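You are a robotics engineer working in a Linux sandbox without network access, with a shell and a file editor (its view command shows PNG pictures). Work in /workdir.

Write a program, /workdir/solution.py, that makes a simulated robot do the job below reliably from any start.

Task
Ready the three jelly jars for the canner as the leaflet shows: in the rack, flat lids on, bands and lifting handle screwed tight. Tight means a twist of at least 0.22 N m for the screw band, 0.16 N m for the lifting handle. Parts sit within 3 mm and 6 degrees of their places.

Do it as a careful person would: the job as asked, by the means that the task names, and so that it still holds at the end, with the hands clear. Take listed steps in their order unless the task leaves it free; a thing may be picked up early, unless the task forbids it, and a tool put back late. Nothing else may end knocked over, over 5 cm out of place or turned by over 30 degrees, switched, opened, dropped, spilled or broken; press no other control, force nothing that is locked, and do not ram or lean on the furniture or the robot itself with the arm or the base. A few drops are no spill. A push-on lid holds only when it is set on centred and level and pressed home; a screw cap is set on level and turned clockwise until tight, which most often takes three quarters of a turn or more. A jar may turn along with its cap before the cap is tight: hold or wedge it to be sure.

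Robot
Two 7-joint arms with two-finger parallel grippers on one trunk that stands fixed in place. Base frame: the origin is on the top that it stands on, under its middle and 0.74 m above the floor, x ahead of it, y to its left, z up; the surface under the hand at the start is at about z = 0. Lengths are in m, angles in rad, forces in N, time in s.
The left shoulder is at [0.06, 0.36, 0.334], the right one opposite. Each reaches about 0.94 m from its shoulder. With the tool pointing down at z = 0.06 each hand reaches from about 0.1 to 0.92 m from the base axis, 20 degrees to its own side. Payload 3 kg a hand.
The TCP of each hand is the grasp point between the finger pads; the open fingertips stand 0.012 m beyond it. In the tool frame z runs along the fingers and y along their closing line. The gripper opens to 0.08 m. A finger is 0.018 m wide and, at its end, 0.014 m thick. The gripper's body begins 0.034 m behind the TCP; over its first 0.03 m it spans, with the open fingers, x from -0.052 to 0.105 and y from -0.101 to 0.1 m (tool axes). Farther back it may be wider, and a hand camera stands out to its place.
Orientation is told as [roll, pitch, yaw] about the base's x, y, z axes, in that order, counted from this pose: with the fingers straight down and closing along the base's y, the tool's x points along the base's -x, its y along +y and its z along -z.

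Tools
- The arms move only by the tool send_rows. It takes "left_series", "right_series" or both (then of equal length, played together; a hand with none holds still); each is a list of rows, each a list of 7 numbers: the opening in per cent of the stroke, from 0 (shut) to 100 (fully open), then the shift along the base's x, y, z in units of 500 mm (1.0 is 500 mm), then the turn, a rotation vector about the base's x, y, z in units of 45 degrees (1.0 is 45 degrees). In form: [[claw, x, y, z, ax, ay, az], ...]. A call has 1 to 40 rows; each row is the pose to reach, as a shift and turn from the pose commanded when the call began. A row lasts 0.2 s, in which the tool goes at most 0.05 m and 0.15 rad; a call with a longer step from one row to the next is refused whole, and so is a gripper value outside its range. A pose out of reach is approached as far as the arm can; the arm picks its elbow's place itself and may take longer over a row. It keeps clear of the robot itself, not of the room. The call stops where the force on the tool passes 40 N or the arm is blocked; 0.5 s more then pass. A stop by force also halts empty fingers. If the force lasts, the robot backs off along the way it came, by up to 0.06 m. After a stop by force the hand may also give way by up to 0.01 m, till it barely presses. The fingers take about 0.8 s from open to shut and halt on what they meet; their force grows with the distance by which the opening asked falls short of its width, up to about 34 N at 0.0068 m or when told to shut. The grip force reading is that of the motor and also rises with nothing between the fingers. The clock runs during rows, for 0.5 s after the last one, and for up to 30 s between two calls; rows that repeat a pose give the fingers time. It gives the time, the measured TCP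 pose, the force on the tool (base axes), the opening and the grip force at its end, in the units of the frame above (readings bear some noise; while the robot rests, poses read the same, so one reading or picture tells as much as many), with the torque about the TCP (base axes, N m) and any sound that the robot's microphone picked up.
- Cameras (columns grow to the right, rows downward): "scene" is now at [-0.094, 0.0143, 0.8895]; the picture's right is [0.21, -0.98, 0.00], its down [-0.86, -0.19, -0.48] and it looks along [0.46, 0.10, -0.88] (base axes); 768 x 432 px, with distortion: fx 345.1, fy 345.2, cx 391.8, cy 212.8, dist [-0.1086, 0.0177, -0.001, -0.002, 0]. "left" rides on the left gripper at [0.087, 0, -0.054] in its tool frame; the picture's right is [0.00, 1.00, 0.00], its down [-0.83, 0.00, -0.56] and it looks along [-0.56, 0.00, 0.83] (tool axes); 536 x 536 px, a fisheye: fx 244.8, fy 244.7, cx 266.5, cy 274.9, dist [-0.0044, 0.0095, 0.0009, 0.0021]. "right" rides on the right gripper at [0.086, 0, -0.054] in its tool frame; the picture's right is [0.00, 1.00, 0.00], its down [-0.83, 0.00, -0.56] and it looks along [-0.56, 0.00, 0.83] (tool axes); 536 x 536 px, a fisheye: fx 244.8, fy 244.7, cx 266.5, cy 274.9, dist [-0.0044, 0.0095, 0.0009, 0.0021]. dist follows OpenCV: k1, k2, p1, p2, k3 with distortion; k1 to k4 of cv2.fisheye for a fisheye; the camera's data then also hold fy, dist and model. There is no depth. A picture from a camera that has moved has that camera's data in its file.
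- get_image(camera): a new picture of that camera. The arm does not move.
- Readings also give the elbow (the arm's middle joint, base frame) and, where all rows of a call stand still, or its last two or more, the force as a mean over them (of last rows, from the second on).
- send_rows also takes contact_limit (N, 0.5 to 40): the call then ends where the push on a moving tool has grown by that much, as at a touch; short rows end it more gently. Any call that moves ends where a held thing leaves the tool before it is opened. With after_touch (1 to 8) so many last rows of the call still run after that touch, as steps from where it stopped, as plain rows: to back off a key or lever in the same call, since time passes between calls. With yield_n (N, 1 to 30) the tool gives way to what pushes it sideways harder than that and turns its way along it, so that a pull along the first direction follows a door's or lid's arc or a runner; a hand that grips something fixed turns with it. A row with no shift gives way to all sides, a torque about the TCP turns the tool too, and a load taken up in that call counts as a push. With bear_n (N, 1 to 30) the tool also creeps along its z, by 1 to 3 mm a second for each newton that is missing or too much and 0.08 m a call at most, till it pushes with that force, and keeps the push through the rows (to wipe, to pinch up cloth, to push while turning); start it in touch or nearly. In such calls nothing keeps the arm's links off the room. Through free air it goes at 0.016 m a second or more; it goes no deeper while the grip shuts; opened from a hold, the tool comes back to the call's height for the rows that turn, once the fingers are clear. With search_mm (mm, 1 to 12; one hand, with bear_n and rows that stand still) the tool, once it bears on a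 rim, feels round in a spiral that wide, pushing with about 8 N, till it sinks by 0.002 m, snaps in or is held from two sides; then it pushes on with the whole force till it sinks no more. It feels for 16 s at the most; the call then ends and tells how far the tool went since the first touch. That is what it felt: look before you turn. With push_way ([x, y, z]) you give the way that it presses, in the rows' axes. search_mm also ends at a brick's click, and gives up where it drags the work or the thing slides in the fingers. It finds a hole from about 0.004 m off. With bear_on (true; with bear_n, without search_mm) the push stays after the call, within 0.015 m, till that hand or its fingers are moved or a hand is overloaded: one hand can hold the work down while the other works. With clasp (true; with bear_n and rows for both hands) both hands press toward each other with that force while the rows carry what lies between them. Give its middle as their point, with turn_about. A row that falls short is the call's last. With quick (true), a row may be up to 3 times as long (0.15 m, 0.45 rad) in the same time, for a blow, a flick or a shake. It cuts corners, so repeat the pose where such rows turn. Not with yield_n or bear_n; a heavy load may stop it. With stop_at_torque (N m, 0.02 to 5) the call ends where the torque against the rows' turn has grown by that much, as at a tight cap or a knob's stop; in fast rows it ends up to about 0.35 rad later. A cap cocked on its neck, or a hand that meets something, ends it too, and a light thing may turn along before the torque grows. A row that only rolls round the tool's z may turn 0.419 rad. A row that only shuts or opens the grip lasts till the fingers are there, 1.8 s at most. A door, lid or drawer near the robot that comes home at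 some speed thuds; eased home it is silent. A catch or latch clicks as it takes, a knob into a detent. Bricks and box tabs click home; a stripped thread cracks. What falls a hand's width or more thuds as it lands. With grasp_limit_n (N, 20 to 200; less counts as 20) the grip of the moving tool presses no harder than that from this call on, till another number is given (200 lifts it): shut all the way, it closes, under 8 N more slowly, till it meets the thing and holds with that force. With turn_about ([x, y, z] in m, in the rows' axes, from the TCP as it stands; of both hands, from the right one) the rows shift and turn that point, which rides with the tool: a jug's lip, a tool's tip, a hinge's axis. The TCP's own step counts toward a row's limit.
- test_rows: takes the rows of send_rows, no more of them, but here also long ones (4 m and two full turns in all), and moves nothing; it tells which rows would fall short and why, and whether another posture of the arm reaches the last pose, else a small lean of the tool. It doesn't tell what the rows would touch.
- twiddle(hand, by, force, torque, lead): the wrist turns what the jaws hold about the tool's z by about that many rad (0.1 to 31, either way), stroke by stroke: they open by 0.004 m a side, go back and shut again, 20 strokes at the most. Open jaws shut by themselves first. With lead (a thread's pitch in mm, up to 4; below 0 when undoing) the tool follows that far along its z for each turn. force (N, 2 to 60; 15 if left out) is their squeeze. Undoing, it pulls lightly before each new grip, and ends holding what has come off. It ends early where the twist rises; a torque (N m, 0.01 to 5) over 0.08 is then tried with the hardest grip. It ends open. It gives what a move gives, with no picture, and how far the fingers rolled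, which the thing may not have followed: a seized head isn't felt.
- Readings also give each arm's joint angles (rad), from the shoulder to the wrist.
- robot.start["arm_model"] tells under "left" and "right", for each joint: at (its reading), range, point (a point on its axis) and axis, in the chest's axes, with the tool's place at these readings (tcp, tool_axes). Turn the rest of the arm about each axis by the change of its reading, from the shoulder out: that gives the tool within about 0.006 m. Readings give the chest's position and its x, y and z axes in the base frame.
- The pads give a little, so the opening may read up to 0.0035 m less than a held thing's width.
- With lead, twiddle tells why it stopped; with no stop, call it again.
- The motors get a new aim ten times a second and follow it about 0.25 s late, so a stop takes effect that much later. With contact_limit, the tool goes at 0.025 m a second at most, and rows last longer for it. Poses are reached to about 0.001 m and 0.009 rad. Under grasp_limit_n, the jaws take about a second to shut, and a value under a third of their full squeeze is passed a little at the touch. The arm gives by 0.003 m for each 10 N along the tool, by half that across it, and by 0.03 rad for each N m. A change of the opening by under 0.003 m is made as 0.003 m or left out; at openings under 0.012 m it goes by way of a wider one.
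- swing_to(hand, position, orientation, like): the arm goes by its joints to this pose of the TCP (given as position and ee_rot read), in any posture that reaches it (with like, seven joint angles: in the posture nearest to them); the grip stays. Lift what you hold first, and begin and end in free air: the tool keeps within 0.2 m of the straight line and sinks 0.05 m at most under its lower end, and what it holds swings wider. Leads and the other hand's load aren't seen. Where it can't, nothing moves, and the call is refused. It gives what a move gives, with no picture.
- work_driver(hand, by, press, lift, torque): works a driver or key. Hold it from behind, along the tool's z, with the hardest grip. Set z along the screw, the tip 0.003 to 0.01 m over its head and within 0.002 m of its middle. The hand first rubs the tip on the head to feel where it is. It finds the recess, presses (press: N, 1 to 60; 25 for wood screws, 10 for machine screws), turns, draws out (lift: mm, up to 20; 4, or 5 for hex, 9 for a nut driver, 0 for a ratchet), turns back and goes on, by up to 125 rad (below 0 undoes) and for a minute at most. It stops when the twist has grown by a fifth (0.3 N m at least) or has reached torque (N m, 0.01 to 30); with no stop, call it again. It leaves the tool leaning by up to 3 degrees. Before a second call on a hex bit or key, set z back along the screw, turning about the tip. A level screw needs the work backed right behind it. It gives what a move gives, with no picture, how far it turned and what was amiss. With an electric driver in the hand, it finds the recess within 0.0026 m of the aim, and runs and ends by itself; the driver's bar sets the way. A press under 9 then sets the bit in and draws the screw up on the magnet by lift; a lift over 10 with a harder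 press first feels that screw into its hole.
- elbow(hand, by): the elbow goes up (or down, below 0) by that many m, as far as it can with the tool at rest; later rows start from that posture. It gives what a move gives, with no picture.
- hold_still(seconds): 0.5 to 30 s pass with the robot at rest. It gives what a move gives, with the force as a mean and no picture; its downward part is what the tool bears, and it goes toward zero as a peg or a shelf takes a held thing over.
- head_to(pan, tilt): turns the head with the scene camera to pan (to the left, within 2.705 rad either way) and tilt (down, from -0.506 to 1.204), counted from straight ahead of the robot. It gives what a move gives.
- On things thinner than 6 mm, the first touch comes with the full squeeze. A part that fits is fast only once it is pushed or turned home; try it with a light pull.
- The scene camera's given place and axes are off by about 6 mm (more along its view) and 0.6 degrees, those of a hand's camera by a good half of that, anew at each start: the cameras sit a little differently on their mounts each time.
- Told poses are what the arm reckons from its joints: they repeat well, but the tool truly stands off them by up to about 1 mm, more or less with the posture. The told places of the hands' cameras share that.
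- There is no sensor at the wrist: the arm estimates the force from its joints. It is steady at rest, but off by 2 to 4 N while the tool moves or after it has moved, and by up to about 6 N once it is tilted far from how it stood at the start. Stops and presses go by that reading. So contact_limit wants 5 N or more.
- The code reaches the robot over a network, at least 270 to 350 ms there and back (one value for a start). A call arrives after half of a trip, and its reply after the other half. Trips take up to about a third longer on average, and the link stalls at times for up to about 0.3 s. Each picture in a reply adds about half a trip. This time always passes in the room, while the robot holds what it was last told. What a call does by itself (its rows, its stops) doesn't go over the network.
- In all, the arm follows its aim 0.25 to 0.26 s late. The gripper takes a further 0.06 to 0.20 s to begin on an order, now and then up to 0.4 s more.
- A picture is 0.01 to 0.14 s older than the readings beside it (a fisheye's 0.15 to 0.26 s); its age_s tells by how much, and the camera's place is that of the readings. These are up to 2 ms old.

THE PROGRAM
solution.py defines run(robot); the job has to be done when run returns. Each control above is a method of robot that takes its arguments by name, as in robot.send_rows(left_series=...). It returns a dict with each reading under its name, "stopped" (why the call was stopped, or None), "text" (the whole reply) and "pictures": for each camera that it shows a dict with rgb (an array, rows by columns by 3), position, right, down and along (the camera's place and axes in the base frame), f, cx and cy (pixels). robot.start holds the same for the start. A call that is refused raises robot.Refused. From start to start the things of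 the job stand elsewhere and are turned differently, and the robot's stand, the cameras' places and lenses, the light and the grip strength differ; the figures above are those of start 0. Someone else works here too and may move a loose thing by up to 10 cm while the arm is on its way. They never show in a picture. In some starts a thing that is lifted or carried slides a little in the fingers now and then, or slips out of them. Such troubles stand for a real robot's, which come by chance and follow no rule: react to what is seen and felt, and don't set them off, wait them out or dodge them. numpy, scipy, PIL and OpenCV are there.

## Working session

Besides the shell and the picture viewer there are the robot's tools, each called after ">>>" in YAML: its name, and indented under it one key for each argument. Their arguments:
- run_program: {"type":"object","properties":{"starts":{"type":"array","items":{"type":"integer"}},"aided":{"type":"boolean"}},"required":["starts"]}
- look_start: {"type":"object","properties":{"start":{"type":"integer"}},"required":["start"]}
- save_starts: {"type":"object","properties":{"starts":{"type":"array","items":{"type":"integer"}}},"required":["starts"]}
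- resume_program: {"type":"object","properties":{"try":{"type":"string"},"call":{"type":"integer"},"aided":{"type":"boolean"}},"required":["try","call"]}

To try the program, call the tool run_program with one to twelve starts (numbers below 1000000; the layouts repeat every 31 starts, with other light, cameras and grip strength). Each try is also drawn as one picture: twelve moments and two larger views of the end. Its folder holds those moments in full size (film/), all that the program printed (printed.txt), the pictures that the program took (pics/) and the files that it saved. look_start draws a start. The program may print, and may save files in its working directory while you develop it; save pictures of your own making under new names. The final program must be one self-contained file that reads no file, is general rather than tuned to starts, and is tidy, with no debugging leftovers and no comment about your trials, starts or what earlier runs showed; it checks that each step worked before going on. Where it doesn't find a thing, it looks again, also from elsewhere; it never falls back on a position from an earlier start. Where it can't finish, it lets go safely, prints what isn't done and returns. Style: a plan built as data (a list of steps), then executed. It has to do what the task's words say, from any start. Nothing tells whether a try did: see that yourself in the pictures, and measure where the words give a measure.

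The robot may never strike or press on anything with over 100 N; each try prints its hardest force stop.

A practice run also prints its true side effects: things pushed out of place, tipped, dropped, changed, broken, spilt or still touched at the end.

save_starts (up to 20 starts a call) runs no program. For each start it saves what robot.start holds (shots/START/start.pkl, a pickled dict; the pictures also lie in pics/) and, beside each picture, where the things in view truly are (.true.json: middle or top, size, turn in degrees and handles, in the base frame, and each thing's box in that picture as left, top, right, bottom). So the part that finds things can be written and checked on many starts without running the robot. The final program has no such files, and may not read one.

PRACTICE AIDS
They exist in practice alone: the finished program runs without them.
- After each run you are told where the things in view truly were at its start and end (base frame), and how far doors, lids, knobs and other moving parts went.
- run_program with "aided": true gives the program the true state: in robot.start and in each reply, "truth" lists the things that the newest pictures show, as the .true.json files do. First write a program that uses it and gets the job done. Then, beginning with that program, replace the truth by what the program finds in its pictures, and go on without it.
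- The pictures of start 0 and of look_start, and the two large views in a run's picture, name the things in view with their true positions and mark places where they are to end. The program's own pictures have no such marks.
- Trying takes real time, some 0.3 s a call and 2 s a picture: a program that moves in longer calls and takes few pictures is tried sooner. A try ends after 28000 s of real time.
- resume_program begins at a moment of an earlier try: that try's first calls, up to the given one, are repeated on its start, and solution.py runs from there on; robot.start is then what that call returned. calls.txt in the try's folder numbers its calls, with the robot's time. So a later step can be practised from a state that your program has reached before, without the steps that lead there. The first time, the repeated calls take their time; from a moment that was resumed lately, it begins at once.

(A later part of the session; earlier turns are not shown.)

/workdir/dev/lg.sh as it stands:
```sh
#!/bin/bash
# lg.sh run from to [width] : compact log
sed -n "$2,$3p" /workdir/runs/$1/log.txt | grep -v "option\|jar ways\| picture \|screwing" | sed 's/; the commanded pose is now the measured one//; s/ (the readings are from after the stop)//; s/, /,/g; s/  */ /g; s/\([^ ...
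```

```bash
cd /workdir; cat dev/src/30_camera* dev/src/32_fit* dev/src/34_rack* dev/src/35_table*
```

```text
# --------------------------------------------------------------------------- cameras

def camera_pose(picture):
    axes = np.transpose([picture["right"], picture["down"], picture["along"]])
    return frame(picture["position"], Rotation.from_matrix(axes).as_matrix())


def sample(image, pixels):
    """Values of an image between its pixels."""
    flat = np.asarray(pixels, np.float32).reshape(-1, 2)
    padded = np.pad(flat, ((0, -len(flat) % 512 or 512), (0, 0))).reshape(-1, 512, 2)
    values = cv2.remap(image, padded, None, cv2.INTER_LINEAR, borderMode=cv2.BORDER_REPLICATE)
    return values.reshape(-1, *image.shape[2:])[:len(flat)].reshape(*np.shape(pixels)[:-1], *image.shape[2:])


def blur(image, sigma):
    return cv2.GaussianBlur(np.asarray(image, np.float32), (0, 0), sigma)


def ramp(value, low, high):
    return np.clip((value - low) / (high - low), 0.0, 1.0)


def chroma_of(rgb):
    light = np.log(blur(rgb, 0.8) + 6.0)
    return light[..., (0, 2)] - light[..., 1:2]


class View:
    """A picture with its lens and pose, its colours sorted by material, and what the gripper hides."""

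    def __init__(self, picture, pose=None, tool=None, opening=STROKE, felt=None):
        self.pose = camera_pose(picture) if pose is None else pose
        self.tool = tool
        self.focal = np.array([picture["f"], picture["fy"]])
        self.middle = np.array([picture["cx"], picture["cy"]])
        self.dist, self.fisheye = np.asarray(picture["dist"], float), picture["model"] == "fisheye"
        self.rgb = blur(picture["rgb"], 0.7)
        self.free = self.free_mask(opening)
        self.felt = self.felt_colour() if felt is None else felt
        self.rgb *= np.exp(np.insert(FELT_CHROMA - self.felt, 1, 0.0)).astype(np.float32)

    @property
    def eye(self):
        return self.pose[:3, 3]

    def project(self, points):
        """Pixels of points in the base frame; those behind the lens fall outside the picture."""
        local, k = (points - self.eye) @ self.pose[:3, :3], self.dist
        if self.fisheye:
            off = np.hypot(local[..., 0], local[..., 1]) + 1e-12
            angle = np.arctan2(off, local[..., 2])
            bent = angle * np.polyval([*k[::-1], 1.0], angle ** 2)
            return local[..., :2] * (bent / off)[..., None] * self.focal + self.middle
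        x, y = np.moveaxis(local[..., :2] / np.maximum(local[..., 2:], 1e-6), -1, 0)
        r2 = x * x + y * y
        gain = np.polyval([k[4], k[1], k[0], 1.0], r2)
        flat = np.stack([x * gain + 2 * k[2] * x * y + k[3] * (r2 + 2 * x * x),
                         y * gain + k[2] * (r2 + 2 * y * y) + 2 * k[3] * x * y], -1)
        return np.clip(flat, -9.0, 9.0) * self.focal + self.middle

    def free_mask(self, opening):
        """One where the picture shows the room, zero at its rim and on the gripper."""
        free = np.zeros(self.rgb.shape[:2], np.uint8)
        if self.fisheye:
            cv2.circle(free, tuple(np.round(self.middle).astype(int).tolist()), len(free) // 2 - 10, 1, -1)
        else:
            free[:] = 1
        if self.tool is not None:
            parts = [grid((-0.032, 0.033), (y, y + 0.025), (-0.1, -0.033)) for y in np.arange(-0.15, 0.15, 0.025)]
            for side in (-1.0, 1.0):
                inner = opening / 2.0 - 0.001
                parts += [grid((-0.01, 0.01), side * (inner + np.array([0.0, 0.017])), (-0.012, 0.013)),
                          grid((-0.012, 0.012), side * (inner + np.array([0.004, 0.028])), (-0.034, -0.008))]
            for part in parts:
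                cv2.fillConvexPoly(free, cv2.convexHull(self.project(carry(self.tool, part)).astype(np.int32)), 0)
        return cv2.erode(free, np.ones((7, 7), np.uint8), borderValue=0).astype(np.float32)

    def felt_colour(self):
        """Red and blue against green on the table's felt, the greenest thing in view."""
        pixels = self.project(grid(np.linspace(0.15, 0.55, 30), np.linspace(-0.5, 0.5, 70), (0.0,)))
        table = sample(chroma_of(self.rgb), pixels)[sample(self.free, pixels) > 0.5]
        return np.median(table[table[:, 0] < np.percentile(table[:, 0], 20) + 0.08], 0)

    @cached_property
    def maps(self):
        """For each material a map from 0 to 1, and the logarithm of the brightness."""
        red, blue = np.moveaxis(chroma_of(self.rgb) - np.float32(FELT_CHROMA), -1, 0)
        felt = 1.0 - ramp(red, 0.07, 0.17)
        jelly = ramp(red, 0.42, 0.7) * ramp(red + blue, 0.45, 0.7)
        gold = np.maximum(ramp(-blue, 0.35, 0.6) * ramp(-red - blue, -0.1, 0.15),
                          ramp(self.rgb[..., 1], 190.0, 220.0) * ramp(-red - blue, -0.15, 0.0))
        grey = ramp(red + blue, 0.1, 0.25) * ramp(blue - 0.25 * red, -0.16, -0.04) * (1.0 - ramp(red, 0.4, 0.55))
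        wood = ramp(red, 0.15, 0.3) * ramp(0.25 * red - blue, 0.1, 0.22) * (1.0 - np.maximum(jelly, gold))
        plain = np.maximum(grey, 1.0 - np.max([felt, jelly, gold, wood], 0))
        light = np.log(blur(self.rgb[..., 1], 0.8) + 6.0)
        usual = np.average(light, weights=felt * self.free + 1e-6)
        dark = grey * (1.0 - ramp(light - usual, 0.3, 0.7))
        return {"felt": felt, "jelly": jelly, "gold": gold, "grey": grey, "wood": wood, "plain": plain, "dark": dark,
                "light": light}

    def cover(self, points):
        """Leaves out the part of the picture that a thing with these points takes up."""
        cv2.fillConvexPoly(self.free, cv2.convexHull(self.project(points).astype(np.int32)), 0.0)

    def read(self, name, points):
        """A map's values at points in the base frame, and whether the picture shows them."""
        pixels = self.project(points)
        return sample(self.maps[name], pixels), sample(self.free, pixels)


def seen(views, name, points):
    """A map's mean over the views that show each point; zero where none does."""
    values, shown = np.swapaxes([view.read(name, points) for view in views], 0, 1)
    return (values * shown).sum(0) / np.maximum(shown.sum(0), 0.5)


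def sheet(low, high, height, step):
    """A level grid of points, as an image whose rows go along x and whose columns go along y."""
    xs, ys = np.arange(low[0], high[0], step), np.arange(low[1], high[1], step)
    return grid(xs, ys, (height,)).reshape(len(xs), len(ys), 3)


def ring_mean(image, inner, outer, step):
    """Around each point of a sheet, the mean between two radii."""
    span = np.arange(-int(outer / step), int(outer / step) + 1) * step
    radius = np.hypot(span[:, None], span)
    kernel = ((radius >= inner) & (radius <= outer)).astype(np.float32)
    return cv2.filter2D(np.asarray(image, np.float32), -1, kernel / kernel.sum(), borderType=cv2.BORDER_CONSTANT)


def peaks(score, points, count, apart, least=-np.inf):
    """The points with the highest scores, no two of them close together."""
    score, points, found = score.ravel().copy(), points.reshape(-1, 3), []
    while len(found) < count and score.max(initial=-np.inf) > least:
        found.append(points[np.argmax(score)])
        score[np.linalg.norm(points - found[-1], axis=1) < apart] = -np.inf
    return found


# --------------------------------------------------------------------------- fitting outlines

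def circle_edge(radius, height, facing=1.0, count=48):
    """Points of a circle about z, with the way (out or in) in which the seen surface ends."""
    return ring(radius, height, count), ring(facing, 0.0, count)


def join(*edges):
    return tuple(np.vstack(part) for part in zip(*edges))


def part_of(edge, keep):
    return edge[0][keep], edge[1][keep]


def silhouette(profile, eye, spacing=0.003):
    """Outline of a turned shape (radius and height, from the bottom up) as seen from a point."""
    profile = np.asarray(profile, float)
    start, end = profile[:-1], profile[1:]
    normal = unit((end - start)[:, ::-1] * (1.0, -1.0))
    cosine = (np.sum(normal * start, 1) - normal[:, 1] * eye[2]) / (normal[:, 0] * np.hypot(*eye[:2]) + 1e-12)
    limit = np.arccos(np.clip(cosine, -1.0, 1.0))
    share = lambda length: (np.arange(round(length / spacing)) + 0.5)[:, None] / max(round(length / spacing), 1)
    rows = []
    for k in range(len(start)):
        if abs(cosine[k]) < 1.0:
            a, b = np.r_[start[k], limit[k], normal[k]], np.r_[end[k], limit[k], normal[k]]
            rows.append(a + share(np.linalg.norm(b - a)) * (b - a))
        if k:
            a, b = np.r_[start[k], limit[k - 1], normal[k - 1]], np.r_[start[k], limit[k], normal[k]]
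            rows.append(a + share(start[k, 0] * abs(limit[k] - limit[k - 1])) * (b - a))
    rows = np.vstack(rows)
    radius, height, angle, out, up = np.vstack([rows, rows * (1, 1, -1, 1, 1)]).T
    way = np.stack([np.cos(angle + np.arctan2(eye[1], eye[0])), np.sin(angle + np.arctan2(eye[1], eye[0])), 0 * angle], -1)
    points, rough = way * radius[:, None] + height[:, None] * Z, way * out[:, None] + up[:, None] * Z
    sight, around = unit(eye - points), np.cross(Z, way)
    across = np.cross(around, sight)
    on_face = np.abs(np.sum(rough * sight, 1)) < 1e-6
    normals = unit(np.where(on_face[:, None], rough, across * np.sign(np.sum(across * rough, 1))[:, None]))
    ray = points[:, None] + sight[:, None] * np.linspace(-0.05, 0.05, 26)[:, None]
    inside = np.hypot(ray[..., 0], ray[..., 1]) < np.interp(ray[..., 2], profile[:, 1], profile[:, 0]) - 0.0005
    return points[~inside.any(1)], normals[~inside.any(1)]


def hidden(points, eye, solids):
    """Which points lie behind one of the solids."""
    if not len(points):
        return np.zeros(0, bool)
    depth = np.linspace(0.0, 1.0, 25)[1:, None] ** 2
    return clearance(points[:, None] + (eye - points)[:, None] * depth, solids, most=0.002) < 0.0


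def free_motions(pose, shifts=(X, Y, Z), turns=None):
    """The small motions that a fit may use, about the pose's own origin; it may tip unless told otherwise."""
    turns = pose[:3, :2].T if turns is None else turns
    return np.array([[*way, 0, 0, 0] for way in shifts] + [[0, 0, 0, *(25.0 * np.asarray(way))] for way in turns], float)


def sliding(pose):
    return free_motions(pose, (X, Y), ())


def tipping(pose):
    return free_motions(pose, (X, Y))


def moved(pose, change):
    return frame(pose[:3, 3] + change[:3], nudge(change)[:3, :3] @ pose[:3, :3])


def find_edges(view, shape, pose, reach, hiders):
    """For the outline points that a view shows: points, pixels, pixel normals, offsets to edges, strengths."""
    points, normals = shape.outline(carry(inverse(pose), [view.eye])[0])
    points, normals = carry(pose, points), normals @ pose[:3, :3].T
    keep = (sample(view.free, view.project(points)) > 0.5) & ~hidden(points, view.eye, hiders)
    points, normals = points[keep], normals[keep]
    pixels = view.project(points)
    across = unit(view.project(points + 1e-4 * normals) - pixels)
    span = max(reach * view.focal[0] / np.linalg.norm(pose[:3, 3] - view.eye), 1.5)
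    offsets = np.arange(-np.ceil(span) - 1.5, np.ceil(span) + 2.0, 0.5)
    line = sample(view.rgb, pixels[:, None] + offsets[:, None] * across[:, None])
    strength, offsets = shape.contrast(line[:, :-4], line[:, 4:]), offsets[2:-2]
    crest = (strength[:, 1:-1] >= strength[:, :-2]) & (strength[:, 1:-1] > strength[:, 2:])
    worth = np.maximum(strength[:, 1:-1], 0.0) ** 0.5 * crest * np.exp(-0.7 * (offsets[1:-1] / span) ** 2)
    rows, best = np.arange(len(points)), np.argmax(worth, 1) + 1
    before, top, after = (strength[rows, best + k] for k in (-1, 0, 1))
    fine = np.clip(0.25 * (before - after) / np.minimum(before - 2.0 * top + after, -1e-9), -0.25, 0.25)
    return points, pixels, across, offsets[best] + fine, np.clip(top, 0.0, 1.0) * (worth[rows, best - 1] > 0.0)


def fit(views, shape, pose, reaches=(0.008, 0.005, 0.003, 0.002, 0.0015), motions=free_motions, hiders=()):
    """Moves a shape onto the edges in the views. Gives its pose and the share of its outline that fits."""
    for reach in reaches:
        ways, slopes, offsets, weights = motions(pose), [], [], []
        for view in views:
            points, pixels, across, offset, strength = find_edges(view, shape, pose, reach, hiders)
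            steps = ways[:, None, :3] + np.cross(ways[:, None, 3:], points - pose[:3, 3])
            slopes.append(np.sum((view.project(points + 1e-5 * steps) - pixels) * across, -1).T / 1e-5)
            offsets.append(offset)
            weights.append(strength)
        slopes, offsets, weights = np.vstack(slopes), np.concatenate(offsets), np.concatenate(weights)
        change = np.zeros(len(ways))
        for slack in 250.0 * reach * np.array([3.0, 2.0, 1.5, 1.2, 1.2]):
            weight = weights / (1.0 + ((offsets - slopes @ change) / max(slack, 0.6)) ** 2)
            normal = (slopes.T * weight) @ slopes + np.eye(len(ways)) / 0.002 ** 2
            change = np.linalg.solve(normal, (slopes.T * weight) @ offsets)
        pose = moved(pose, change @ ways)
    return pose, agreement(views, shape, pose, hiders)


def agreement(views, shape, pose, hiders=()):
    """The share of a shape's outline that lies on edges, which glare may swell; low where little of it shows."""
    total, count = 0.0, 0
    for view in views:
        offsets, strengths = find_edges(view, shape, pose, 0.0015, hiders)[3:]
        total += max(strengths @ np.exp(-0.5 * ((offsets - swell) / 0.9) ** 2) for swell in (0.0, 0.5, 1.0))
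        count += len(offsets)
    return total / max(count, 25)


def best_fit(views, shape, poses, keep=3, **options):
    """The best fit from several first guesses."""
    rough = sorted((fit(views, shape, pose, (0.009, 0.006, 0.004), **options) for pose in poses), key=lambda f: -f[1])
    return max((fit(views, shape, pose, (0.004, 0.003, 0.002, 0.0015), **options) for pose, _ in rough[:keep]),
               key=lambda f: f[1])


def slide_onto(views, shape, pose, hiders=()):
    """Fits a shape that can only have slid sideways, from farther off if it doesn't fit well nearby."""
    near = fit(views, shape, pose, (0.005, 0.003, 0.002, 0.0015), sliding, hiders)
    if near[1] > 0.7:
        return near
    wide = best_fit(views, shape, shifted(pose, ring(0.007, 0.0, 6)), motions=sliding, hiders=hiders)
    return wide if wide[1] > near[1] + 0.08 else near


def step_of(weights, full, floor=12.0):
    """Contrast: how far a mix of red, green and blue falls from inside to outside, against the brightness."""
    return lambda inner, outer: (inner - outer) @ np.float32(weights) / (full * ((inner + outer).mean(-1) / 2.0 + floor))


def any_step(inner, outer):
    """Contrast of any change in brightness or, counting more, in colour."""
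    change = np.log((inner + 8.0) / (outer + 8.0))
    light = change.mean(-1)
    return np.sqrt(np.minimum(light ** 2, 0.05 + 0.1 * light ** 2) + 8.0 * np.var(change, -1)) / 0.2


# --------------------------------------------------------------------------- finding the rack

CUPS = ring(CUP_SPREAD, RACK_FLOOR, 3)
HOLES = CUPS[:, None] + carry(spin(Z, np.pi / 2.0), np.vstack([np.zeros(3), ring(HOLE_SPREAD, 0.0, 6)]))


class Rack:
    """The disc with three cups round a stud; its frame lies on the table, with x toward the first cup."""

    contrast = staticmethod(step_of((1.0, -1.5, 0.6), 0.12))

    def outline(self, eye):
        return circle_edge(RACK_RADIUS, 0.002, count=120)

    def solids(self, pose):
        return [Solid(pose, (RACK_RADIUS - 0.001, 0.001)), Solid(pose, (0.008, CUP_RIM))] + [
            Solid(pose @ frame(cup * (1.0, 1.0, 0.0)), (0.031, CUP_RIM)) for cup in CUPS]


RACK = Rack()


def spot_rack(views, low=(0.1, -0.55), high=(0.65, 0.55)):
    """The middle of the disc that has felt round it and none on it, with how well it stands out."""
    step = 0.003
    points = sheet(low, high, RACK_FLOOR, step)
    felt = seen(views, "felt", points)
    metal = seen(views, "grey", points) + seen(views, "jelly", points)
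    score = (ring_mean(metal - felt, 0.0, RACK_RADIUS - 0.003, step)
             + ring_mean(felt - metal, RACK_RADIUS + 0.003, RACK_RADIUS + 0.02, step)) / 2.0
    return peaks(score, points, 1, 0.0)[0] * (1.0, 1.0, 0.0), score.max()


def find_holes(view, middle, cups=(0, 1, 2), yaws=np.radians(np.arange(-60.0, 60.0, 3.0)), reach=0.03):
    """The rack's rough pose by the holes in the given cups, which holes were found, and their pixels."""
    step, half = 0.0005, 0.082 + reach
    points = sheet(middle - half, middle + half, RACK_FLOOR, step)
    light, shown = view.read("light", points)
    dark = np.clip(blur(light, 0.004 / step) - blur(light, 0.0016 / step), -0.3, 0.3) * shown
    index = lambda spots: tuple(np.moveaxis(np.round((spots[..., :2] - points[0, 0, :2]) / step).astype(int), -1, 0))
    shifts = lambda most, by: grid(*[np.arange(-most, most + 1e-9, by)] * 2, (0.0,))
    poses = (frame(middle + shifts(reach, 0.002))[:, None] @ spin(Z, yaws)).reshape(-1, 4, 4)
    loose = cv2.dilate(dark, np.ones((7, 7), np.uint8))
    pose = poses[np.argmax(loose[index(carry(poses, HOLES[list(cups)].reshape(-1, 3)))].sum(1))]
    found, spots = [], []
    for holes in HOLES[list(cups)]:
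        tries = carry(pose, holes) + shifts(0.005, step)[:, None]
        for hole, row, column in zip(holes, *index(tries[np.argmax(dark[index(tries)].sum(1))])):
            patch = np.s_[row - 7:row + 8, column - 7:column + 8]
            top = np.unravel_index(np.argmax(dark[patch]), (15, 15))
            sight = view.eye - points[row, column]
            at_rim = points[row, column] + sight * (CUP_RIM - RACK_FLOOR) / sight[2] - carry(pose, holes)[0]
            whole = shown[patch].min() > 0.5 and np.hypot(*at_rim[:2]) < 0.026
            if whole and dark[patch].max() > 0.05 and 2 < min(top) and max(top) < 12:
                weight = np.maximum(dark[patch] - 0.6 * dark[patch].max(), 0.0)
                found.append(hole)
                spots.append(np.tensordot(weight, points[patch], 2) / weight.sum())
    return pose, np.reshape(found, (-1, 3)), view.project(np.reshape(spots, (-1, 3)))


def fit_holes(views, rack, cups):
    """The rack's pose made exact by the holes that show in the given cups."""
    middle, yaw = rack[:3, 3], turn_between(Z, X, rack[:3, 0])
    sightings = [(view, *find_holes(view, middle, cups, yaw + np.radians(np.arange(-6.0, 7.0, 1.5)), 0.004)[1:])
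                 for view in views]

    def misses(x):
        return np.concatenate([(x - (*middle[:2], yaw)) / (0.004, 0.004, 0.2)] + [
            (view.project(carry(level_pose(*x), holes)) - pixels).ravel() for view, holes, pixels in sightings])

    best = least_squares(misses, (*middle[:2], yaw), loss="soft_l1", f_scale=0.7, x_scale=0.01).x
    log("     holes", [len(s[1]) for s in sightings], (best - (*middle[:2], yaw)) * (1000, 1000, 57.3), "rms", np.sqrt(np.mean(misses(best) ** 2)))  # dev
    return level_pose(*best)


def calibrate(views, mount, middle):
    """The camera's true place on the tool and the rack's pose, from several views of the empty rack."""
    sightings = [(view, *find_holes(view, middle)) for view in views]
    sightings = [sighting for sighting in sightings if len(sighting[2]) >= 12]
    if len(sightings) < 2:
        return None
    first = sightings[0][1]
    yaw = np.arctan2(first[1, 0], first[0, 0])

    def misses(x):
        out = [x[:3] / 0.01, x[3:6] / 0.01]
        for view, pose, holes, pixels in sightings:
            thirds = np.round(turn_between(Z, first[:3, 0], pose[:3, 0]) / (2.0 * np.pi / 3.0))
            view.pose = view.tool @ mount @ nudge(x[:6])
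            out.append((view.project(carry(level_pose(*x[6:8], x[8] + thirds * 2.0 * np.pi / 3.0), holes)) - pixels).ravel())
        return np.concatenate(out)

    fit = least_squares(misses, [0, 0, 0, 0, 0, 0, *first[:2, 3], yaw], loss="soft_l1", f_scale=0.5, x_scale=0.01)
    log("calibrate", fit.x, "rms", np.sqrt(np.mean(misses(fit.x)[6:] ** 2)), [len(s[2]) for s in sightings])  # dev
    if np.median(np.abs(misses(fit.x))) > 1.0:
        return None
    return mount @ nudge(fit.x[:6]), level_pose(*fit.x[6:])


# --------------------------------------------------------------------------- finding the table, boards and leaflet

def table_edge(views, rack, way, least):
    """How far the felt goes along x or y before the wooden rim and the wall; least where that doesn't show."""
    reach = np.arange(rack[:3, 3] @ way + 0.32, rack[:3, 3] @ way + 0.8, 0.004)
    across = Y if way[0] else X
    points = reach[:, None, None] * way + (np.arange(-0.7, 0.7, 0.01) + rack[:3, 3] @ across)[:, None] * across
    rim = np.min([seen(views, name, points + out * way)
                  for name, out in (("felt", -0.04), ("felt", -0.02), ("wood", 0.0))], 0).sum(1)
    log("edge", way, reach[np.argmax(rim)] - rack[:3, 3] @ way, rim.max())  # dev
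    return max(reach[np.argmax(rim)] + 0.005, least) if rim.max() > 4.0 else least


def level_motions(pose):
    return free_motions(pose, (X, Y), (0.25 * Z,))


def line_edge(a, b, outward, spacing=0.005):
    points = np.linspace(a, b, int(np.linalg.norm(np.subtract(a, b)) / spacing))[1:-1]
    return points, np.broadcast_to(unit(outward), points.shape)


class Board:
    """A wooden board; its frame lies on the table under its middle."""

    contrast = staticmethod(step_of((1.0, -1.0, 0.0), 0.15))

    def __init__(self, length, width, socket=None):
        self.half, self.socket = np.array([length, width]) / 2.0, socket

    def outline(self, eye):
        x, y = self.half
        return join(*(line_edge((side * x, -y, BOARD_TOP), (side * x, y, BOARD_TOP), side * X) for side in (-1, 1)),
                    *(line_edge((-x, side * y, BOARD_TOP), (x, side * y, BOARD_TOP), side * Y) for side in (-1, 1)))

    def find(self, views, low, high):
        """Its pose, with x toward the socket if it has one, and how well it stands out."""
        step, yaws = 0.005, np.radians(np.arange(-90.0, 90.0, 4.0))
        points, offsets = sheet(low, high, BOARD_TOP, step), sheet((-0.2, -0.2), (0.201, 0.201), 0.0, step)
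        wood = np.float32(seen(views, "wood", points) - seen(views, "felt", points))
        scores = []
        for yaw in yaws:
            beyond = (np.abs(offsets @ spin(Z, yaw)[:3, :2]) - self.half).max(-1)
            inside, around = beyond < 0.0, (beyond > 0.0) & (beyond < 0.02)
            kernel = np.float32(inside / inside.sum() - around / around.sum())
            scores.append(cv2.filter2D(wood, -1, kernel, borderType=cv2.BORDER_CONSTANT) / 2.0)
        turn, row, column = np.unravel_index(np.argmax(scores), np.shape(scores))
        pose = fit(views, self, level_pose(*points[row, column, :2], yaws[turn]), motions=level_motions)[0]
        if self.socket:
            pose = max((pose, pose @ spin(Z, np.pi)), key=lambda way: -seen(
                views, "wood", carry(way, ring(0.003, 0.04, 8) + self.socket * X)).mean() + seen(
                views, "wood", carry(way, ring(0.011, 0.04, 8) + self.socket * X)).mean())
        return pose, np.max(scores)

    def solids(self, pose):
        socket = [Solid(pose @ frame(self.socket * X), (0.015, 0.04))] if self.socket else []
        return [Solid(pose, (*self.half, BOARD_TOP))] + socket


class Leaflet:
    """The folded card that stands behind the rack; its frame lies on the table under its ridge."""

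    depth, width, height = 0.0965, 0.21, 0.265
    contrast = staticmethod(any_step)

    def face(self, across, up):
        """Points of the printed face, or of the table before it where up is below zero."""
        y, up = grid(across, up).T
        return np.stack([np.where(up > 0.0, up * self.depth / self.height, up) - self.depth, y, np.maximum(up, 0.0)], -1)

    def outline(self, eye):
        foot = self.face((-self.width, self.width), (0.0,))
        top = self.face((-self.width, self.width), (0.15,))
        return join(line_edge(*foot, (-self.depth, 0.0, -self.height)),
                    line_edge(foot[0], top[0], -Y), line_edge(foot[1], top[1], Y))

    def find(self, views, rack):
        """Its pose, and how well it stands out."""
        inside = np.vstack([self.face(np.linspace(-0.2, 0.2, 15), (0.008, 0.02)),
                            self.face((-0.2, -0.19, 0.19, 0.2), np.linspace(0.01, 0.07, 4))])
        around = np.vstack([self.face(np.linspace(-0.2, 0.2, 15), (-0.006, -0.018)),
                            self.face((-0.23, -0.22, 0.22, 0.23), np.linspace(0.01, 0.07, 4))])
        spots = rack[:3, 3] + grid(np.arange(0.18, 0.36, 0.008), np.arange(-0.25, 0.25, 0.008), (0.0,))
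        poses = (frame(spots)[:, None] @ spin(Z, np.radians(np.arange(-9.0, 10.0, 3.0)))).reshape(-1, 4, 4)
        scores = seen(views, "plain", carry(poses, inside)).mean(1) - seen(views, "plain", carry(poses, around)).mean(1)
        return fit(views, self, poses[np.argmax(scores)], (0.006, 0.004, 0.003, 0.002), level_motions)[0], scores.max()

    def solids(self, pose):
        lean, half = np.arctan2(self.depth, self.height), np.hypot(self.depth, self.height) / 2.0
        faces = [frame((0.0, 0.0, self.height)) @ spin(Y, side * lean) @ frame((side * 0.015, 0.0, -half))
                 for side in (-1.0, 1.0)]
        return [Solid(pose @ face, (0.016, self.width, half)) for face in faces] + [
            Solid(pose, (self.depth / 2.0, self.width, self.height / 2.0))]


JAR_BOARD, LID_BOARD, LEAFLET = Board(0.3, 0.1, socket=0.13), Board(0.26, 0.17), Leaflet()
```

```bash
cd /workdir; sed -n 36,108p dev/src/40_world*; ls runs | tail -30; cat dev/rv.py
```

```text
    def measure_table(self, views):
        self.far = table_edge(views, self.rack, X, self.rack[0, 3] + 0.34)
        self.left = table_edge(views, self.rack, Y, max(self.rack[1, 3] + 0.4, 0.5))

    def measure_fixtures(self, views):
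        """Finds the boards and the leaflet; tells whether all of them showed."""
        low, high = (0.05, self.rack[1, 3] - 0.6), (self.far, self.left)
        boards = {board: board.find(views, low, high) for board in (JAR_BOARD, LID_BOARD)}
        leaflet, score = LEAFLET.find(views, self.rack)
        log("fixtures", [(p[:2, 3], s) for p, s in boards.values()], leaflet[:2, 3], score)  # dev
        if min(score, *(found[1] for found in boards.values())) < 0.25:
            return False
        self.boards, self.leaflet = {board: found[0] for board, found in boards.items()}, leaflet
        return True

    def room(self):
        """The walls at the table's far and left edges, with the window sill and the breaker box."""
        far, left = self.far, self.left
        return [MAST, block((far, -2.0, 0.0), (far + 1.0, 2.0, 2.0)),
                block((far - 0.05, -2.0, 0.2), (far + 1.0, left - 0.7, 2.0)),
                block((-1.0, left, 0.0), (2.0, left + 1.0, 2.0)),
                block((far - 0.58, left - 0.085, 0.47), (far - 0.24, left + 1.0, 2.0)),
                block((far - 0.56, left - 0.115, 0.65), (far - 0.49, left + 1.0, 0.82))]

    def ground(self):
        return [TABLE] + [board.solids(pose)[0] for board, pose in self.boards.items()]

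    def standing(self, without=()):
        """What stands on the table; until that is known, the room that it may take up."""
        if self.leaflet is None:
            return [block((0.1, -2.0, 0.0), (2.0, 2.0, 0.125)), block((self.rack[0, 3] + 0.2, -2.0, 0.0), (2.0, 2.0, 0.27))]
        solids = RACK.solids(self.rack) + LEAFLET.solids(self.leaflet) + self.pedestals
        solids += [solid for board, pose in self.boards.items() for solid in board.solids(pose)[1:]]
        return solids + [solid for thing in self.things if thing not in without for solid in thing.kind.solids(thing.pose)]

    def solids(self, without=()):
        return self.ground() + self.room() + self.standing(without)

    # ---- the rack and what is in it

    def placed(self, kind, place):
        return next((thing for thing in self.things if thing.kind is kind and thing.place == place), None)

    def loose(self, kind):
        return [thing for thing in self.things if thing.kind is kind and thing.place is None]

    def stack(self, place):
        return [thing for kind in KINDS for thing in [self.placed(kind, place)] if thing]

    def seat(self, kind, place):
        """Where a thing's middle belongs as it is put in place."""
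        below = [thing for thing in self.stack(place) if KINDS.index(thing.kind) < KINDS.index(kind)]
        spot = below[-1].middle if below else carry(self.rack, np.vstack([CUPS, np.zeros(3)]))[place]
        return np.array([*spot[:2], kind.seat])

    def height(self, kind, place):
        """How high a placed thing's middle is, by how far it has been screwed down."""
        thread = kind.thread
        return np.interp(self.turned[place], (0.0, thread.turn), (kind.seat, thread.home)) if thread else kind.seat

    def move_rack(self, pose):
        for thing in self.things:
            if thing.place is not None:
                thing.pose = pose @ inverse(self.rack) @ thing.pose
        self.rack = pose

    def cup_colours(self, views, racks, cup):
        """How much of a cup's mouth shows jelly, and how much a lid, for each pose of the rack."""
        return [seen(views, name, carry(racks, CUPS[cup] + ring(0.015, height, 16))).mean(-1)
                for name, height in (("jelly", 0.0545), ("gold", 0.064))]

    def locate_rack(self, views):
        """Finds the rack again by its rim, and its turn by what its cups hold."""
010_start0
011_start0
012_start0
013_start0
014_start0
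015_start0
016_start0
017_start1
017_start4
017_start5
018_start1
018_start18
018_start24
018_start27
018_start3
018_start4
019_start0
019_start6
020_start0
020_start15
020_start24
020_start6
021_start0
022_start0
023_start0
023_start1
023_start18
023_start24
023_start4
023_start9
"""views of a run"""
import sys,glob,pickle,os; sys.path.insert(0,'/workdir/dev')
import numpy as np, cv2
from PIL import Image
def metas(run):
    d='/workdir/runs/'+run; M=[]
    with open(d+'/views.pkl','rb') as f:
        while True:
            try: M.append(pickle.load(f))
            except EOFError: break
    P=[p for p in sorted(glob.glob(d+'/pics/*.png'),key=lambda p:int(os.path.basename(p).split('_')[0])) if 'scene' not in p and not os.path.basename(p).startswith('000')]
    assert len(P)==len(M),(len(P),len(M))
    for m,p in zip(M,P): m['file']=p
    return {m['n']:m for m in M}
def view(L,m,mount=None,felt=None):
    pic=dict(m['pic'],rgb=np.array(Image.open(m['file']).convert('RGB')))
    return L.View(pic,m['tool']@(m['mount'] if mount is None else mount),m['tool'],m['width'],m['felt'] if felt is None else felt)
def crop(L,v,p,half=0.06,size=360,marks=(),gamma=0.8):
    c=v.project(np.array([p]))[0]; r=half*v.focal[0]/np.linalg.norm(np.array(p)-v.eye); s=size/(2*r)
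    A=np.float32([[s,0,size/2-s*c[0]],[0,s,size/2-s*c[1]]])
    im=cv2.warpAffine(np.clip(v.rgb,0,255),A,(size,size),flags=cv2.INTER_CUBIC); im=(255*np.clip(im/255,0,1)**gamma).astype(np.uint8)
    for (kind,pose),col in zip(marks,[(255,0,0),(0,255,255),(255,0,255)]):
        pts=L.carry(pose,kind.outline(L.carry(L.inverse(pose),[v.eye])[0])[0])
        for u in v.project(pts)@A[:,:2].T+A[:,2]: cv2.circle(im,(int(round(u[0])),int(round(u[1]))),1,col,-1)
    return im
def save(ims,cols,out='/workdir/dev/a.png'):
    ims=list(ims)+[np.zeros_like(ims[0])]*(-len(ims)%cols)
    Image.fromarray(np.vstack([np.hstack(ims[i:i+cols]) for i in range(0,len(ims),cols)])).save(out)
def true(m,name,p=None):
    T=[t for t in m['truth'] if t['name'].endswith(name)]
    return T if p is None else min(T,key=lambda t:np.linalg.norm(np.array(t['centre'])-p))
```

```bash
cd /workdir; grep -n "#18[0-9] \|#20[3] " runs/023_start1/log.txt | head -3; a=$(grep -n "#183 " runs/023_start1/log.txt | head -1 | cut -d: -f1); dev/lg.sh 023_start1 $a $((a+45)) 260
```

```text
458:  #180 r 357.0 [0.4444, -0.4051, 0.102] [0.007, -0.068, 2.354] F [0.1, -1.6, 0.7] Tz -0.02 w 0.0547 q [-0.02, 0.06, -0.1, 2.73, 0.11, 0.42, -2.57] 
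460:  #181 r 359.4 [0.4052, -0.1102, 0.1377] [0.0, -0.072, -3.142] F [0.0, 0.0, 0.2] Tz 0.1 w 0.0547 q [0.65, 0.04, -0.03, 2.61, 0.08, 0.56, -2.59] 
461:  #182 picture right
 #183 r 361.9 [.4054,-.1127,.0923] [.0,-.07,-3.142] F [-2.3,-2.0,-1.0] Tz .0 w .0547 q [.64,.16,-.02,2.61,.1,.43,-2.62] 
 #184 r 363.1 [.4056,-.1117,.0922] [.0,-.07,-3.142] F [-2.2,-3.7,-.6] Tz -.11 w .0547 q [.64,.17,-.02,2.6,.1,.43,-2.62] 
 ERR band over its place [ .2 .3 -.4] tilt .0 true 0 [.405,-.112,.083] -56.0
 #185 r 366.8 [.406,-.1108,.0773] [.002,-.07,-3.142] F [-1.6,-2.4,7.9] Tz .11 w .0547 q [.64,.21,-.01,2.6,.11,.39,-2.62] 
 high -.0003
 #186 r 368.6 [.4058,-.1109,.0772] [.002,-.07,-3.142] F [-.2,-2.3,.0] Tz .14 w .0686 q [.64,.21,-.01,2.6,.11,.39,-2.62] 
 #187 r 370.2 [.4083,-.1111,.1144] [.002,-.07,-3.142] F [-1.8,-2.5,.2] Tz -.07 w .0686 q [.63,.11,-.01,2.6,.08,.5,-2.6] 
 #188 r 371.5 [.4087,-.1118,.1343] [.002,-.07,-3.142] F [-.7,-1.2,-2.9] Tz -.04 w .0686 q [.63,.05,-.01,2.6,.08,.55,-2.59] 
 placed? band off [.0681 .1094] moved [-.1985 -.7594] score .73 tipped .80 tilt 1.4
 ERR band [ .4 -.6 . ] tilt .0 true 0 [.405,-.111,.068] -56.0
STEP screw band of jar 1 tight
 #190 r 374.2 [.4087,-.1117,.1342] [.002,-.07,-3.142] F [-.8,-1.1,-3.0] Tz -.06 w .0686 q [.63,.05,-.01,2.6,.08,.55,-2.59] 
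route right [ .4054 -.1116 .144 ] [ .04 . .58 2.65 -. .49 -3.48] 1
 #191 r 376.5 [.4053,-.1113,.1441] [-.004,.0,-2.175] F [.7,-1.9,1.1] Tz .08 w .0686 q [.6,.0,.02,2.65,.01,.5,-3.49] 
 placed? band off [-.0635 .9579] moved [-.0635 .9579] score .83 tipped .90 tilt 1.4
 ERR band [.4 .4 . ] tilt .0 true 0 [.405,-.111,.068] -56.0
 #193 r 378.4 [.4052,-.1109,.0988] [.003,.003,-2.176] F [-.6,.5,-1.0] Tz .02 w .0686 q [.6,.14,.03,2.65,-.02,.35,-3.47] 
 #194 r 380.5 [.4053,-.1107,.074] [.003,.003,-2.176] F [-.8,-1.0,.1] Tz .19 w .0686 q [.59,.22,.03,2.64,-.03,.28,-3.46] 
 #195 r 382.1 [.4053,-.1106,.0741] [.002,-.007,-2.176] F [-.5,-1.4,.1] Tz .15 w .0554 q [.6,.22,.03,2.63,-.03,.3,-3.46] 
 #196 r 384.0 [.4062,-.1096,.0734] [.012,.0,-2.178] F [-7.0,-4.3,27.1] Tz .0 w .0554 q [.6,.22,.02,2.63,-.05,.29,-3.44] 
 #197 r 391.5 [.4051,-.1088,.0639] [.0,-.003,-1.085] F [-8.7,-.3,26.4] Tz .27 w .0552 q [1.56,.39,-.78,2.57,.78,.39,1.16] 
 turned 5.19 [('band',[.406,-.11,.064],10.0,0),('jar',[.406,-.11,.034],-13.0,0),('rack',[.353,-.11,.013],-90.0,0)]
 #198 r 393.8 [.4051,-.1087,.0637] [.002,-.003,-1.089] F [-.5,-1.5,-3.0] Tz -.01 w .0701 q [1.56,.39,-.78,2.57,.78,.39,1.16] 
 #199 r 395.5 [.4053,-.1106,.1257] [.002,-.003,-1.091] F [-1.1,-1.5,-1.2] Tz .06 w .0703 q [1.89,.18,-1.2,2.64,.36,.47,1.46] 
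route right [ .4051 -.1088 .1401] [ .29 .02 .34 2.64 -.01 .48 -3.54] 1
 #200 r 400.9 [.3922,-.1105,.1117] [.068,.005,1.54] F [-.9,-.9,-1.2] Tz .04 w .0703 q [1.18,.1,-.52,2.64,.2,.48,-1.05] 
 #201 r 405.3 [.4052,-.1089,.14] [.0,-.002,-2.107] F [-1.6,-1.5,-.7] Tz .16 w .0703 q [.59,.02,.04,2.64,-.0,.48,-3.55] 
 placed? band off [ 2.2 10.2] moved [2.4 8.4] score .31 tipped .34 tilt 5.9
 ERR band [-26.5 -7.4 15.1] tilt .0 true 69 [.434,-.093,.049] -29.0
TROUBLE the band does not sit in its place
 #203 r 407.5 [.4047,-.1087,.1799] [.0,-.002,-2.109] F [.3,.0,-1.1] Tz -.05 w .0703 q [.59,-.09,.04,2.63,.0,.61,-3.55] 
 #204 r 408.7 [.4048,-.1087,.19] [.0,-.002,-2.109] F [-.6,-.4,-1.6] Tz -.01 w .0703 q [.59,-.12,.04,2.62,.01,.64,-3.55] 
```

```bash
cd /workdir; ls runs/023_start0; for s in 0 24; do echo == $s; grep -B1 "^     turned.*band\|STEP screw band.*tight\|TROUBLE" runs/023_start$s/log.txt | grep -v "^--\|ERR" | sed 's/; the commanded pose is now the measured one//; s/ (the readings are from after the stop)//; s/, /,/g; s/  */ /g; s/\([^0-9]\)0\./\1./g; s/ q \[[^]]*\]//' | paste -sd' ' | sed 's/ #/\n#/g; s/STEP/\nSTEP/g' | sed "s/'//g; s/the torque grew by the amount asked/TQ/; s/,\.013\]/]/" | cut -c1-260; done
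```

```text
calls.txt
film
film.png
log.txt
pics
printed.txt
solution.py
views.pkl
== 0
PLAN jar [.1911 .3534 .031 ] tilt 0 None TROUBLE there is no room to grasp a jar  found handle [ .0924 -.043 .0819] tilt 2 .07 apart .512 TROUBLE no jar shows on the table PLAN jar [.1874 .3518 .0277] tilt 8 None TROUBLE there is no room to grasp a jar  found 
STEP screw band of jar 1 tight 
#283 l 736.3 [.4056,.0875,.0703] [.019,.003,-2.59] F [.8,2.4,2.1] Tz -.01 w .0553 [stopped in row 21 (left hand): TQ]  turned 3.95 [(band,[.406,.088,.065],-174.0,1),(jar,[.405,.088,.034],-148.0,1),(rack,[.352,.09],-92.0,0)] 
#285 l 740.3 [.406,.0873,.0697] [.026,.007,-2.841] F [-6.4,8.5,28.4] Tz -.11 w .0553   turned 4.19 [(band,[.406,.087,.065],172.0,1),(jar,[.405,.088,.034],-148.0,1),(rack,[.352,.09],-92.0,0)] 
#286 l 743.1 [.4058,.0868,.0688] [.024,.007,2.439] F [-5.8,8.6,27.1] Tz -.22 w .0553   turned 5.20 [(band,[.405,.087,.064],114.0,1),(jar,[.405,.087,.034],-149.0,1),(rack,[.352,.09],-92.0,0)] 
#296 l 768.5 [.4056,.0863,.0628] [.0,-.01,-.611] F [-4.3,4.9,29.9] Tz -.11 w .0549   turned 7.11 [(band,[.405,.087,.062],3.0,0),(jar,[.405,.087,.034],-149.0,0),(rack,[.352,.09],-92.0,0)] 
#297 l 777.0 [.4057,.0866,.0622] [.002,-.005,-1.845] F [1.2,1.0,1.7] Tz -.05 w .0549 [stopped in row 26 (left hand): TQ]  turned 8.34 [(band,[.406,.087,.062],-68.0,0),(jar,[.406,.087,.034],-171.0,0),(rack,[.353,.089],-92.0,0)] 
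#299 l 781.0 [.4061,.0867,.0623] [-.002,-.003,-1.969] F [-1.1,3.2,4.8] Tz -.03 w .0549 [stopped in row 4 (left hand): TQ]  turned 8.46 [(band,[.406,.087,.062],-75.0,0),(jar,[.406,.087,.034],-178.0,0),(rack,[.353,.089],-92.0,0)] 
STEP screw band of jar 2 tight 
#328 r 840.7 [.3301,.1368,.0692] [.001,.002,-.304] F [-4.2,-7.4,27.7] Tz -.22 w .0553   turned 5.20 [(band,[.33,.137,.064],-83.0,0),(jar,[.33,.137,.034],173.0,0),(rack,[.353,.09],-92.0,0)] 
#337 r 863.8 [.3302,.1376,.0677] [.002,.002,2.857] F [-7.0,-8.4,27.8] Tz -.21 w .0549   turned 7.10 [(band,[.33,.138,.062],168.0,0),(jar,[.33,.138,.034],173.0,0),(rack,[.354,.09],-93.0,0)] 
#338 r 871.0 [.3302,.1382,.067] [.0,-.005,1.921] F [-.5,-2.3,3.1] Tz -.06 w .0549 [stopped in row 20 (right hand): TQ]  turned 8.04 [(band,[.33,.138,.062],114.0,0),(jar,[.33,.138,.034],173.0,0),(rack,[.354,.091],-93.0,0)] 
#340 r 874.5 [.3304,.1391,.0671] [.002,-.012,1.841] F [-1.3,-2.4,5.0] Tz -.01 w .0549 [stopped in row 3 (right hand): TQ]  turned 8.12 [(band,[.331,.139,.062],110.0,0),(jar,[.331,.139,.034],170.0,0),(rack,[.354,.092],-93.0,0)] 
STEP screw band of jar 3 tight 
#371 l 938.5 [.3265,.0476,.0699] [-.002,.002,2.187] F [-.8,4.1,29.2] Tz -.21 w .0546   turned 5.20 [(band,[.326,.047,.064],3.0,0),(jar,[.326,.047,.034],-140.0,0),(rack,[.354,.092],-93.0,0)] 
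#381 l 963.2 [.3253,.0467,.0686] [.002,-.007,-.81] F [-1.0,8.2,25.9] Tz -.12 w .0546   turned 7.11 [(band,[.325,.047,.062],-105.0,0),(jar,[.325,.047,.034],-139.0,0),(rack,[.354,.091],-93.0,0)] 
#382 l 969.5 [.3259,.0464,.0678] [.002,-.005,-1.811] F [1.2,1.3,-.1] Tz .03 w .0546 [stopped in row 21 (left hand): TQ]  turned 8.11 [(band,[.326,.046,.062],-163.0,0),(jar,[.326,.046,.034],-143.0,0),(rack,[.354,.091],-93.0,0)] 
#384 l 973.8 [.3267,.0463,.0677] [.002,-.005,-2.052] F [-2.7,9.4,29.6] Tz -.01 w .0546   turned 8.35 [(band,[.327,.046,.061],-176.0,0),(jar,[.327,.046,.034],-156.0,0),(rack,[.354,.091],-93.0,0)] 
#385 l 982.7 [.3271,.0462,.0678] [.002,-.004,2.988] F [1.0,.9,2.8] Tz -.18 w .0546 [stopped in row 26 (left hand): TQ]  turned 9.59 [(band,[.327,.046,.062],113.0,0),(jar,[.327,.046,.034],134.0,0),(rack,[.354,.091],-93.0,0)] 
#387 l 986.1 [.3272,.046,.0678] [.0,.002,2.917] F [-.6,2.3,2.3] Tz -.09 w .0546 [stopped in row 3 (left hand): TQ]  turned 9.66 [(band,[.327,.046,.062],109.0,0),(jar,[.327,.046,.034],130.0,0),(rack,[.354,.09],-93.0,0)]
== 24

STEP screw band of jar 1 tight 
#170 r 326.7 [.4055,-.1095,.0691] [.0,.003,-1.085] F [-4.9,-2.1,29.1] Tz .11 w .0552   turned 5.19 [(band,[.405,-.109,.064],95.0,0),(jar,[.405,-.109,.034],-82.0,0),(rack,[.352,-.11],-90.0,0)] 
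#180 r 350.9 [.4054,-.1089,.0678] [.002,.006,2.267] F [-4.8,-8.9,26.7] Tz .08 w .0546   turned 7.10 [(band,[.405,-.108,.062],-15.0,0),(jar,[.405,-.108,.034],-81.0,0),(rack,[.353,-.11],-90.0,0)] 
#181 r 356.1 [.4053,-.1085,.0675] [.002,-.003,1.243] F [-.8,-1.6,.1] Tz .13 w .0546 [stops so far: 1,the hardest at 40 N,stopped in row 22 (right hand): the force on the tool passed its limit at 40 N]  turned 8.13 [(band,[.406,-.108,.062],-74.0,0),(jar,[.405,-
STEP screw band of jar 1 tight 
#198 r 390.3 [.4072,-.1061,.067] [.003,-.002,-2.26] F [1.0,-.3,1.0] Tz .08 w .0552 [stops so far: 2,the hardest at 40 N,stopped in row 5 (right hand): the force on the tool passed its limit at 40 N]  turned 8.28 [(band,[.406,-.108,.062],-81.0,1),(jar,[.405,-.1
STEP screw band of jar 1 tight 
#218 l 442.5 [.4063,-.1108,.0672] [-.007,-.009,-.347] F [-.3,.0,-.1] Tz .02 w .0546 [stops so far: 3,the hardest at 40 N,stopped in row 31 (left hand): the force on the tool passed its limit at 40 N]  turned 9.73 [(band,[.407,-.111,.062],-166.0,0),(jar,[.407,-
STEP screw band of jar 1 tight 
#240 l 491.8 [.4065,-.1122,.0674] [.0,.009,1.068] F [-.2,.0,2.2] Tz .06 w .0546 [stops so far: 3,the hardest at 40 N,stopped in row 3 (left hand): TQ]  turned 9.83 [(band,[.407,-.111,.062],-175.0,0),(jar,[.407,-.111,.034],173.0,0),(rack,[.354,-.11],-91.0,0)] 
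#242 l 496.2 [.4071,-.1131,.0672] [.0,.011,.927] F [-.9,.2,.6] Tz -.04 w .0546 [stops so far: 3,the hardest at 40 N,stopped in row 5 (left hand): TQ]  turned 9.97 [(band,[.408,-.112,.062],177.0,0),(jar,[.408,-.112,.034],165.0,0),(rack,[.355,-.11],-91.0,0)] 
STEP screw band of jar 2 tight 
#273 r 552.6 [.3308,-.0645,.0725] [.002,.002,3.093] F [-1.5,-.6,.1] Tz -.05 w .0552 [stops so far: 4,the hardest at 40 N,stopped in row 8 (right hand): the force on the tool passed its limit at 40 N]  turned 1.15 [(band,[.331,-.064,.067],-73.0,0),(jar,[.331,-.
STEP screw band of jar 2 tight 
#290 r 590.6 [.331,-.0637,.0699] [.002,-.004,.74] F [-.9,-.4,.1] Tz .16 w .0552 [stops so far: 5,the hardest at 40 N,stopped in row 20 (right hand): the force on the tool passed its limit at 40 N]  turned 4.65 [(band,[.332,-.063,.064],87.0,0),(jar,[.332,-.063,
STEP screw band of jar 2 tight 
#307 r 627.2 [.3325,-.0622,.0679] [.003,-.003,1.78] F [-4.9,-9.5,26.7] Tz .17 w .0552 [stops so far: 5,the hardest at 40 N]  turned 7.11 [(band,[.332,-.059,.062],-53.0,0),(jar,[.332,-.06,.034],-110.0,0),(rack,[.355,-.107],-93.0,0)] 
#308 r 638.0 [.3323,-.0578,.0659] [.024,-.009,-.112] F [-4.9,-1.0,28.4] Tz .15 w .0552 [stops so far: 5,the hardest at 40 N]  turned 9.00 [(band,[.335,-.058,.061],-161.0,0),(jar,[.335,-.058,.034],-160.0,0),(rack,[.357,-.105],-94.0,0)] 
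#309 r 644.7 [.3337,-.0572,.066] [.026,.005,-.96] F [-2.6,3.8,26.2] Tz .19 w .0552 [stops so far: 5,the hardest at 40 N]  turned 9.85 [(band,[.336,-.059,.062],150.0,0),(jar,[.336,-.059,.034],152.0,0),(rack,[.357,-.105],-94.0,0)] 
#322 l 678.8 [.3349,-.0601,.0672] [-.002,.004,.974] F [-.5,.0,1.7] Tz -.02 w .0546 [stops so far: 5,the hardest at 40 N,stopped in row 5 (left hand): TQ]  turned 10.04 [(band,[.335,-.06,.062],137.0,0),(jar,[.335,-.06,.034],139.0,0),(rack,[.357,-.106],-94.0,0)]
#324 l 682.4 [.3354,-.0601,.0672] [.0,.007,.885] F [-.2,.6,2.1] Tz .02 w .0546 [stops so far: 5,the hardest at 40 N,stopped in row 3 (left hand): TQ]  turned 10.13 [(band,[.336,-.06,.062],132.0,0),(jar,[.336,-.06,.034],134.0,0),(rack,[.357,-.106],-94.0,0)] 
#341 r 717.3 [.2739,-.4459,.1182] [.164,-.077,.087] F [-.3,-.9,-1.6] Tz .14 w .0552 [stops so far: 5,the hardest at 40 N] TROUBLE the right arm has no way to put the band down REFUSED [-.49 .04 -.18 2.72 -2.74 -.48 2.02] [-.65 -.03 -.04 2.81 -1.39 -. .94] TROU
STEP screw band of jar 3 tight 
#384 r 810.4 [.3289,-.1476,.0693] [-.002,-.002,-1.156] F [-4.1,-4.1,24.4] Tz .09 w .0546 [stops so far: 5,the hardest at 40 N]  turned 5.20 [(band,[.329,-.148,.064],-164.0,0),(jar,[.329,-.148,.034],.0,0),(rack,[.358,-.106],-94.0,0)] 
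#483 l 990.0 [.3285,-.1475,.0677] [.0,-.009,-1.005] F [-2.9,4.3,27.7] Tz .01 w .0546 [stops so far: 10,the hardest at 47 N]  turned 7.11 [(band,[.329,-.148,.062],90.0,0),(jar,[.329,-.148,.034],13.0,0),(rack,[.357,-.105],-95.0,0)] 
#484 l 995.0 [.329,-.1478,.0672] [.0,-.007,-1.789] F [1.3,.4,2.3] Tz .03 w .0546 [stops so far: 10,the hardest at 47 N,stopped in row 17 (left hand): TQ]  turned 7.90 [(band,[.329,-.148,.062],45.0,0),(jar,[.329,-.148,.034],11.0,0),(rack,[.357,-.105],-95.0,0)] 
#486 l 1000.1 [.3289,-.1491,.0668] [.0,-.009,-2.032] F [-4.3,8.3,29.2] Tz .22 w .0546 [stops so far: 10,the hardest at 47 N]  turned 8.14 [(band,[.329,-.15,.061],31.0,0),(jar,[.329,-.15,.034],-2.0,0),(rack,[.358,-.106],-95.0,0)] 
#487 l 1010.5 [.3295,-.1503,.0669] [.002,-.002,2.354] F [-2.5,5.0,27.1] Tz .27 w .0546 [stops so far: 10,the hardest at 47 N]  turned 10.04 [(band,[.329,-.15,.061],-77.0,0),(jar,[.329,-.15,.034],-110.0,0),(rack,[.358,-.106],-95.0,0)] 
#488 l 1013.1 [.3294,-.1503,.0669] [.0,.0,1.991] F [-3.1,5.0,28.3] Tz .16 w .0546 [stops so far: 10,the hardest at 47 N]  turned 10.40 [(band,[.329,-.15,.061],-98.0,0),(jar,[.329,-.15,.034],-131.0,0),(rack,[.358,-.106],-95.0,0)] 
#499 l 1037.4 [.3304,-.149,.0673] [.001,.009,.808] F [.4,1.1,3.5] Tz .19 w .0546 [stops so far: 10,the hardest at 47 N,stopped in row 3 (left hand): TQ]  turned 10.50 [(band,[.329,-.15,.062],-102.0,0),(jar,[.329,-.15,.034],-134.0,0),(rack,[.358,-.106],-95.0,0)
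#501 l 1041.5 [.3308,-.1494,.0673] [.002,.014,.686] F [-1.7,1.1,2.4] Tz .08 w .0546 [stops so far: 10,the hardest at 47 N,stopped in row 4 (left hand): TQ]  turned 10.62 [(band,[.33,-.15,.062],-109.0,0),(jar,[.33,-.15,.034],-141.0,0),(rack,[.358,-.107],-95.0,0
```

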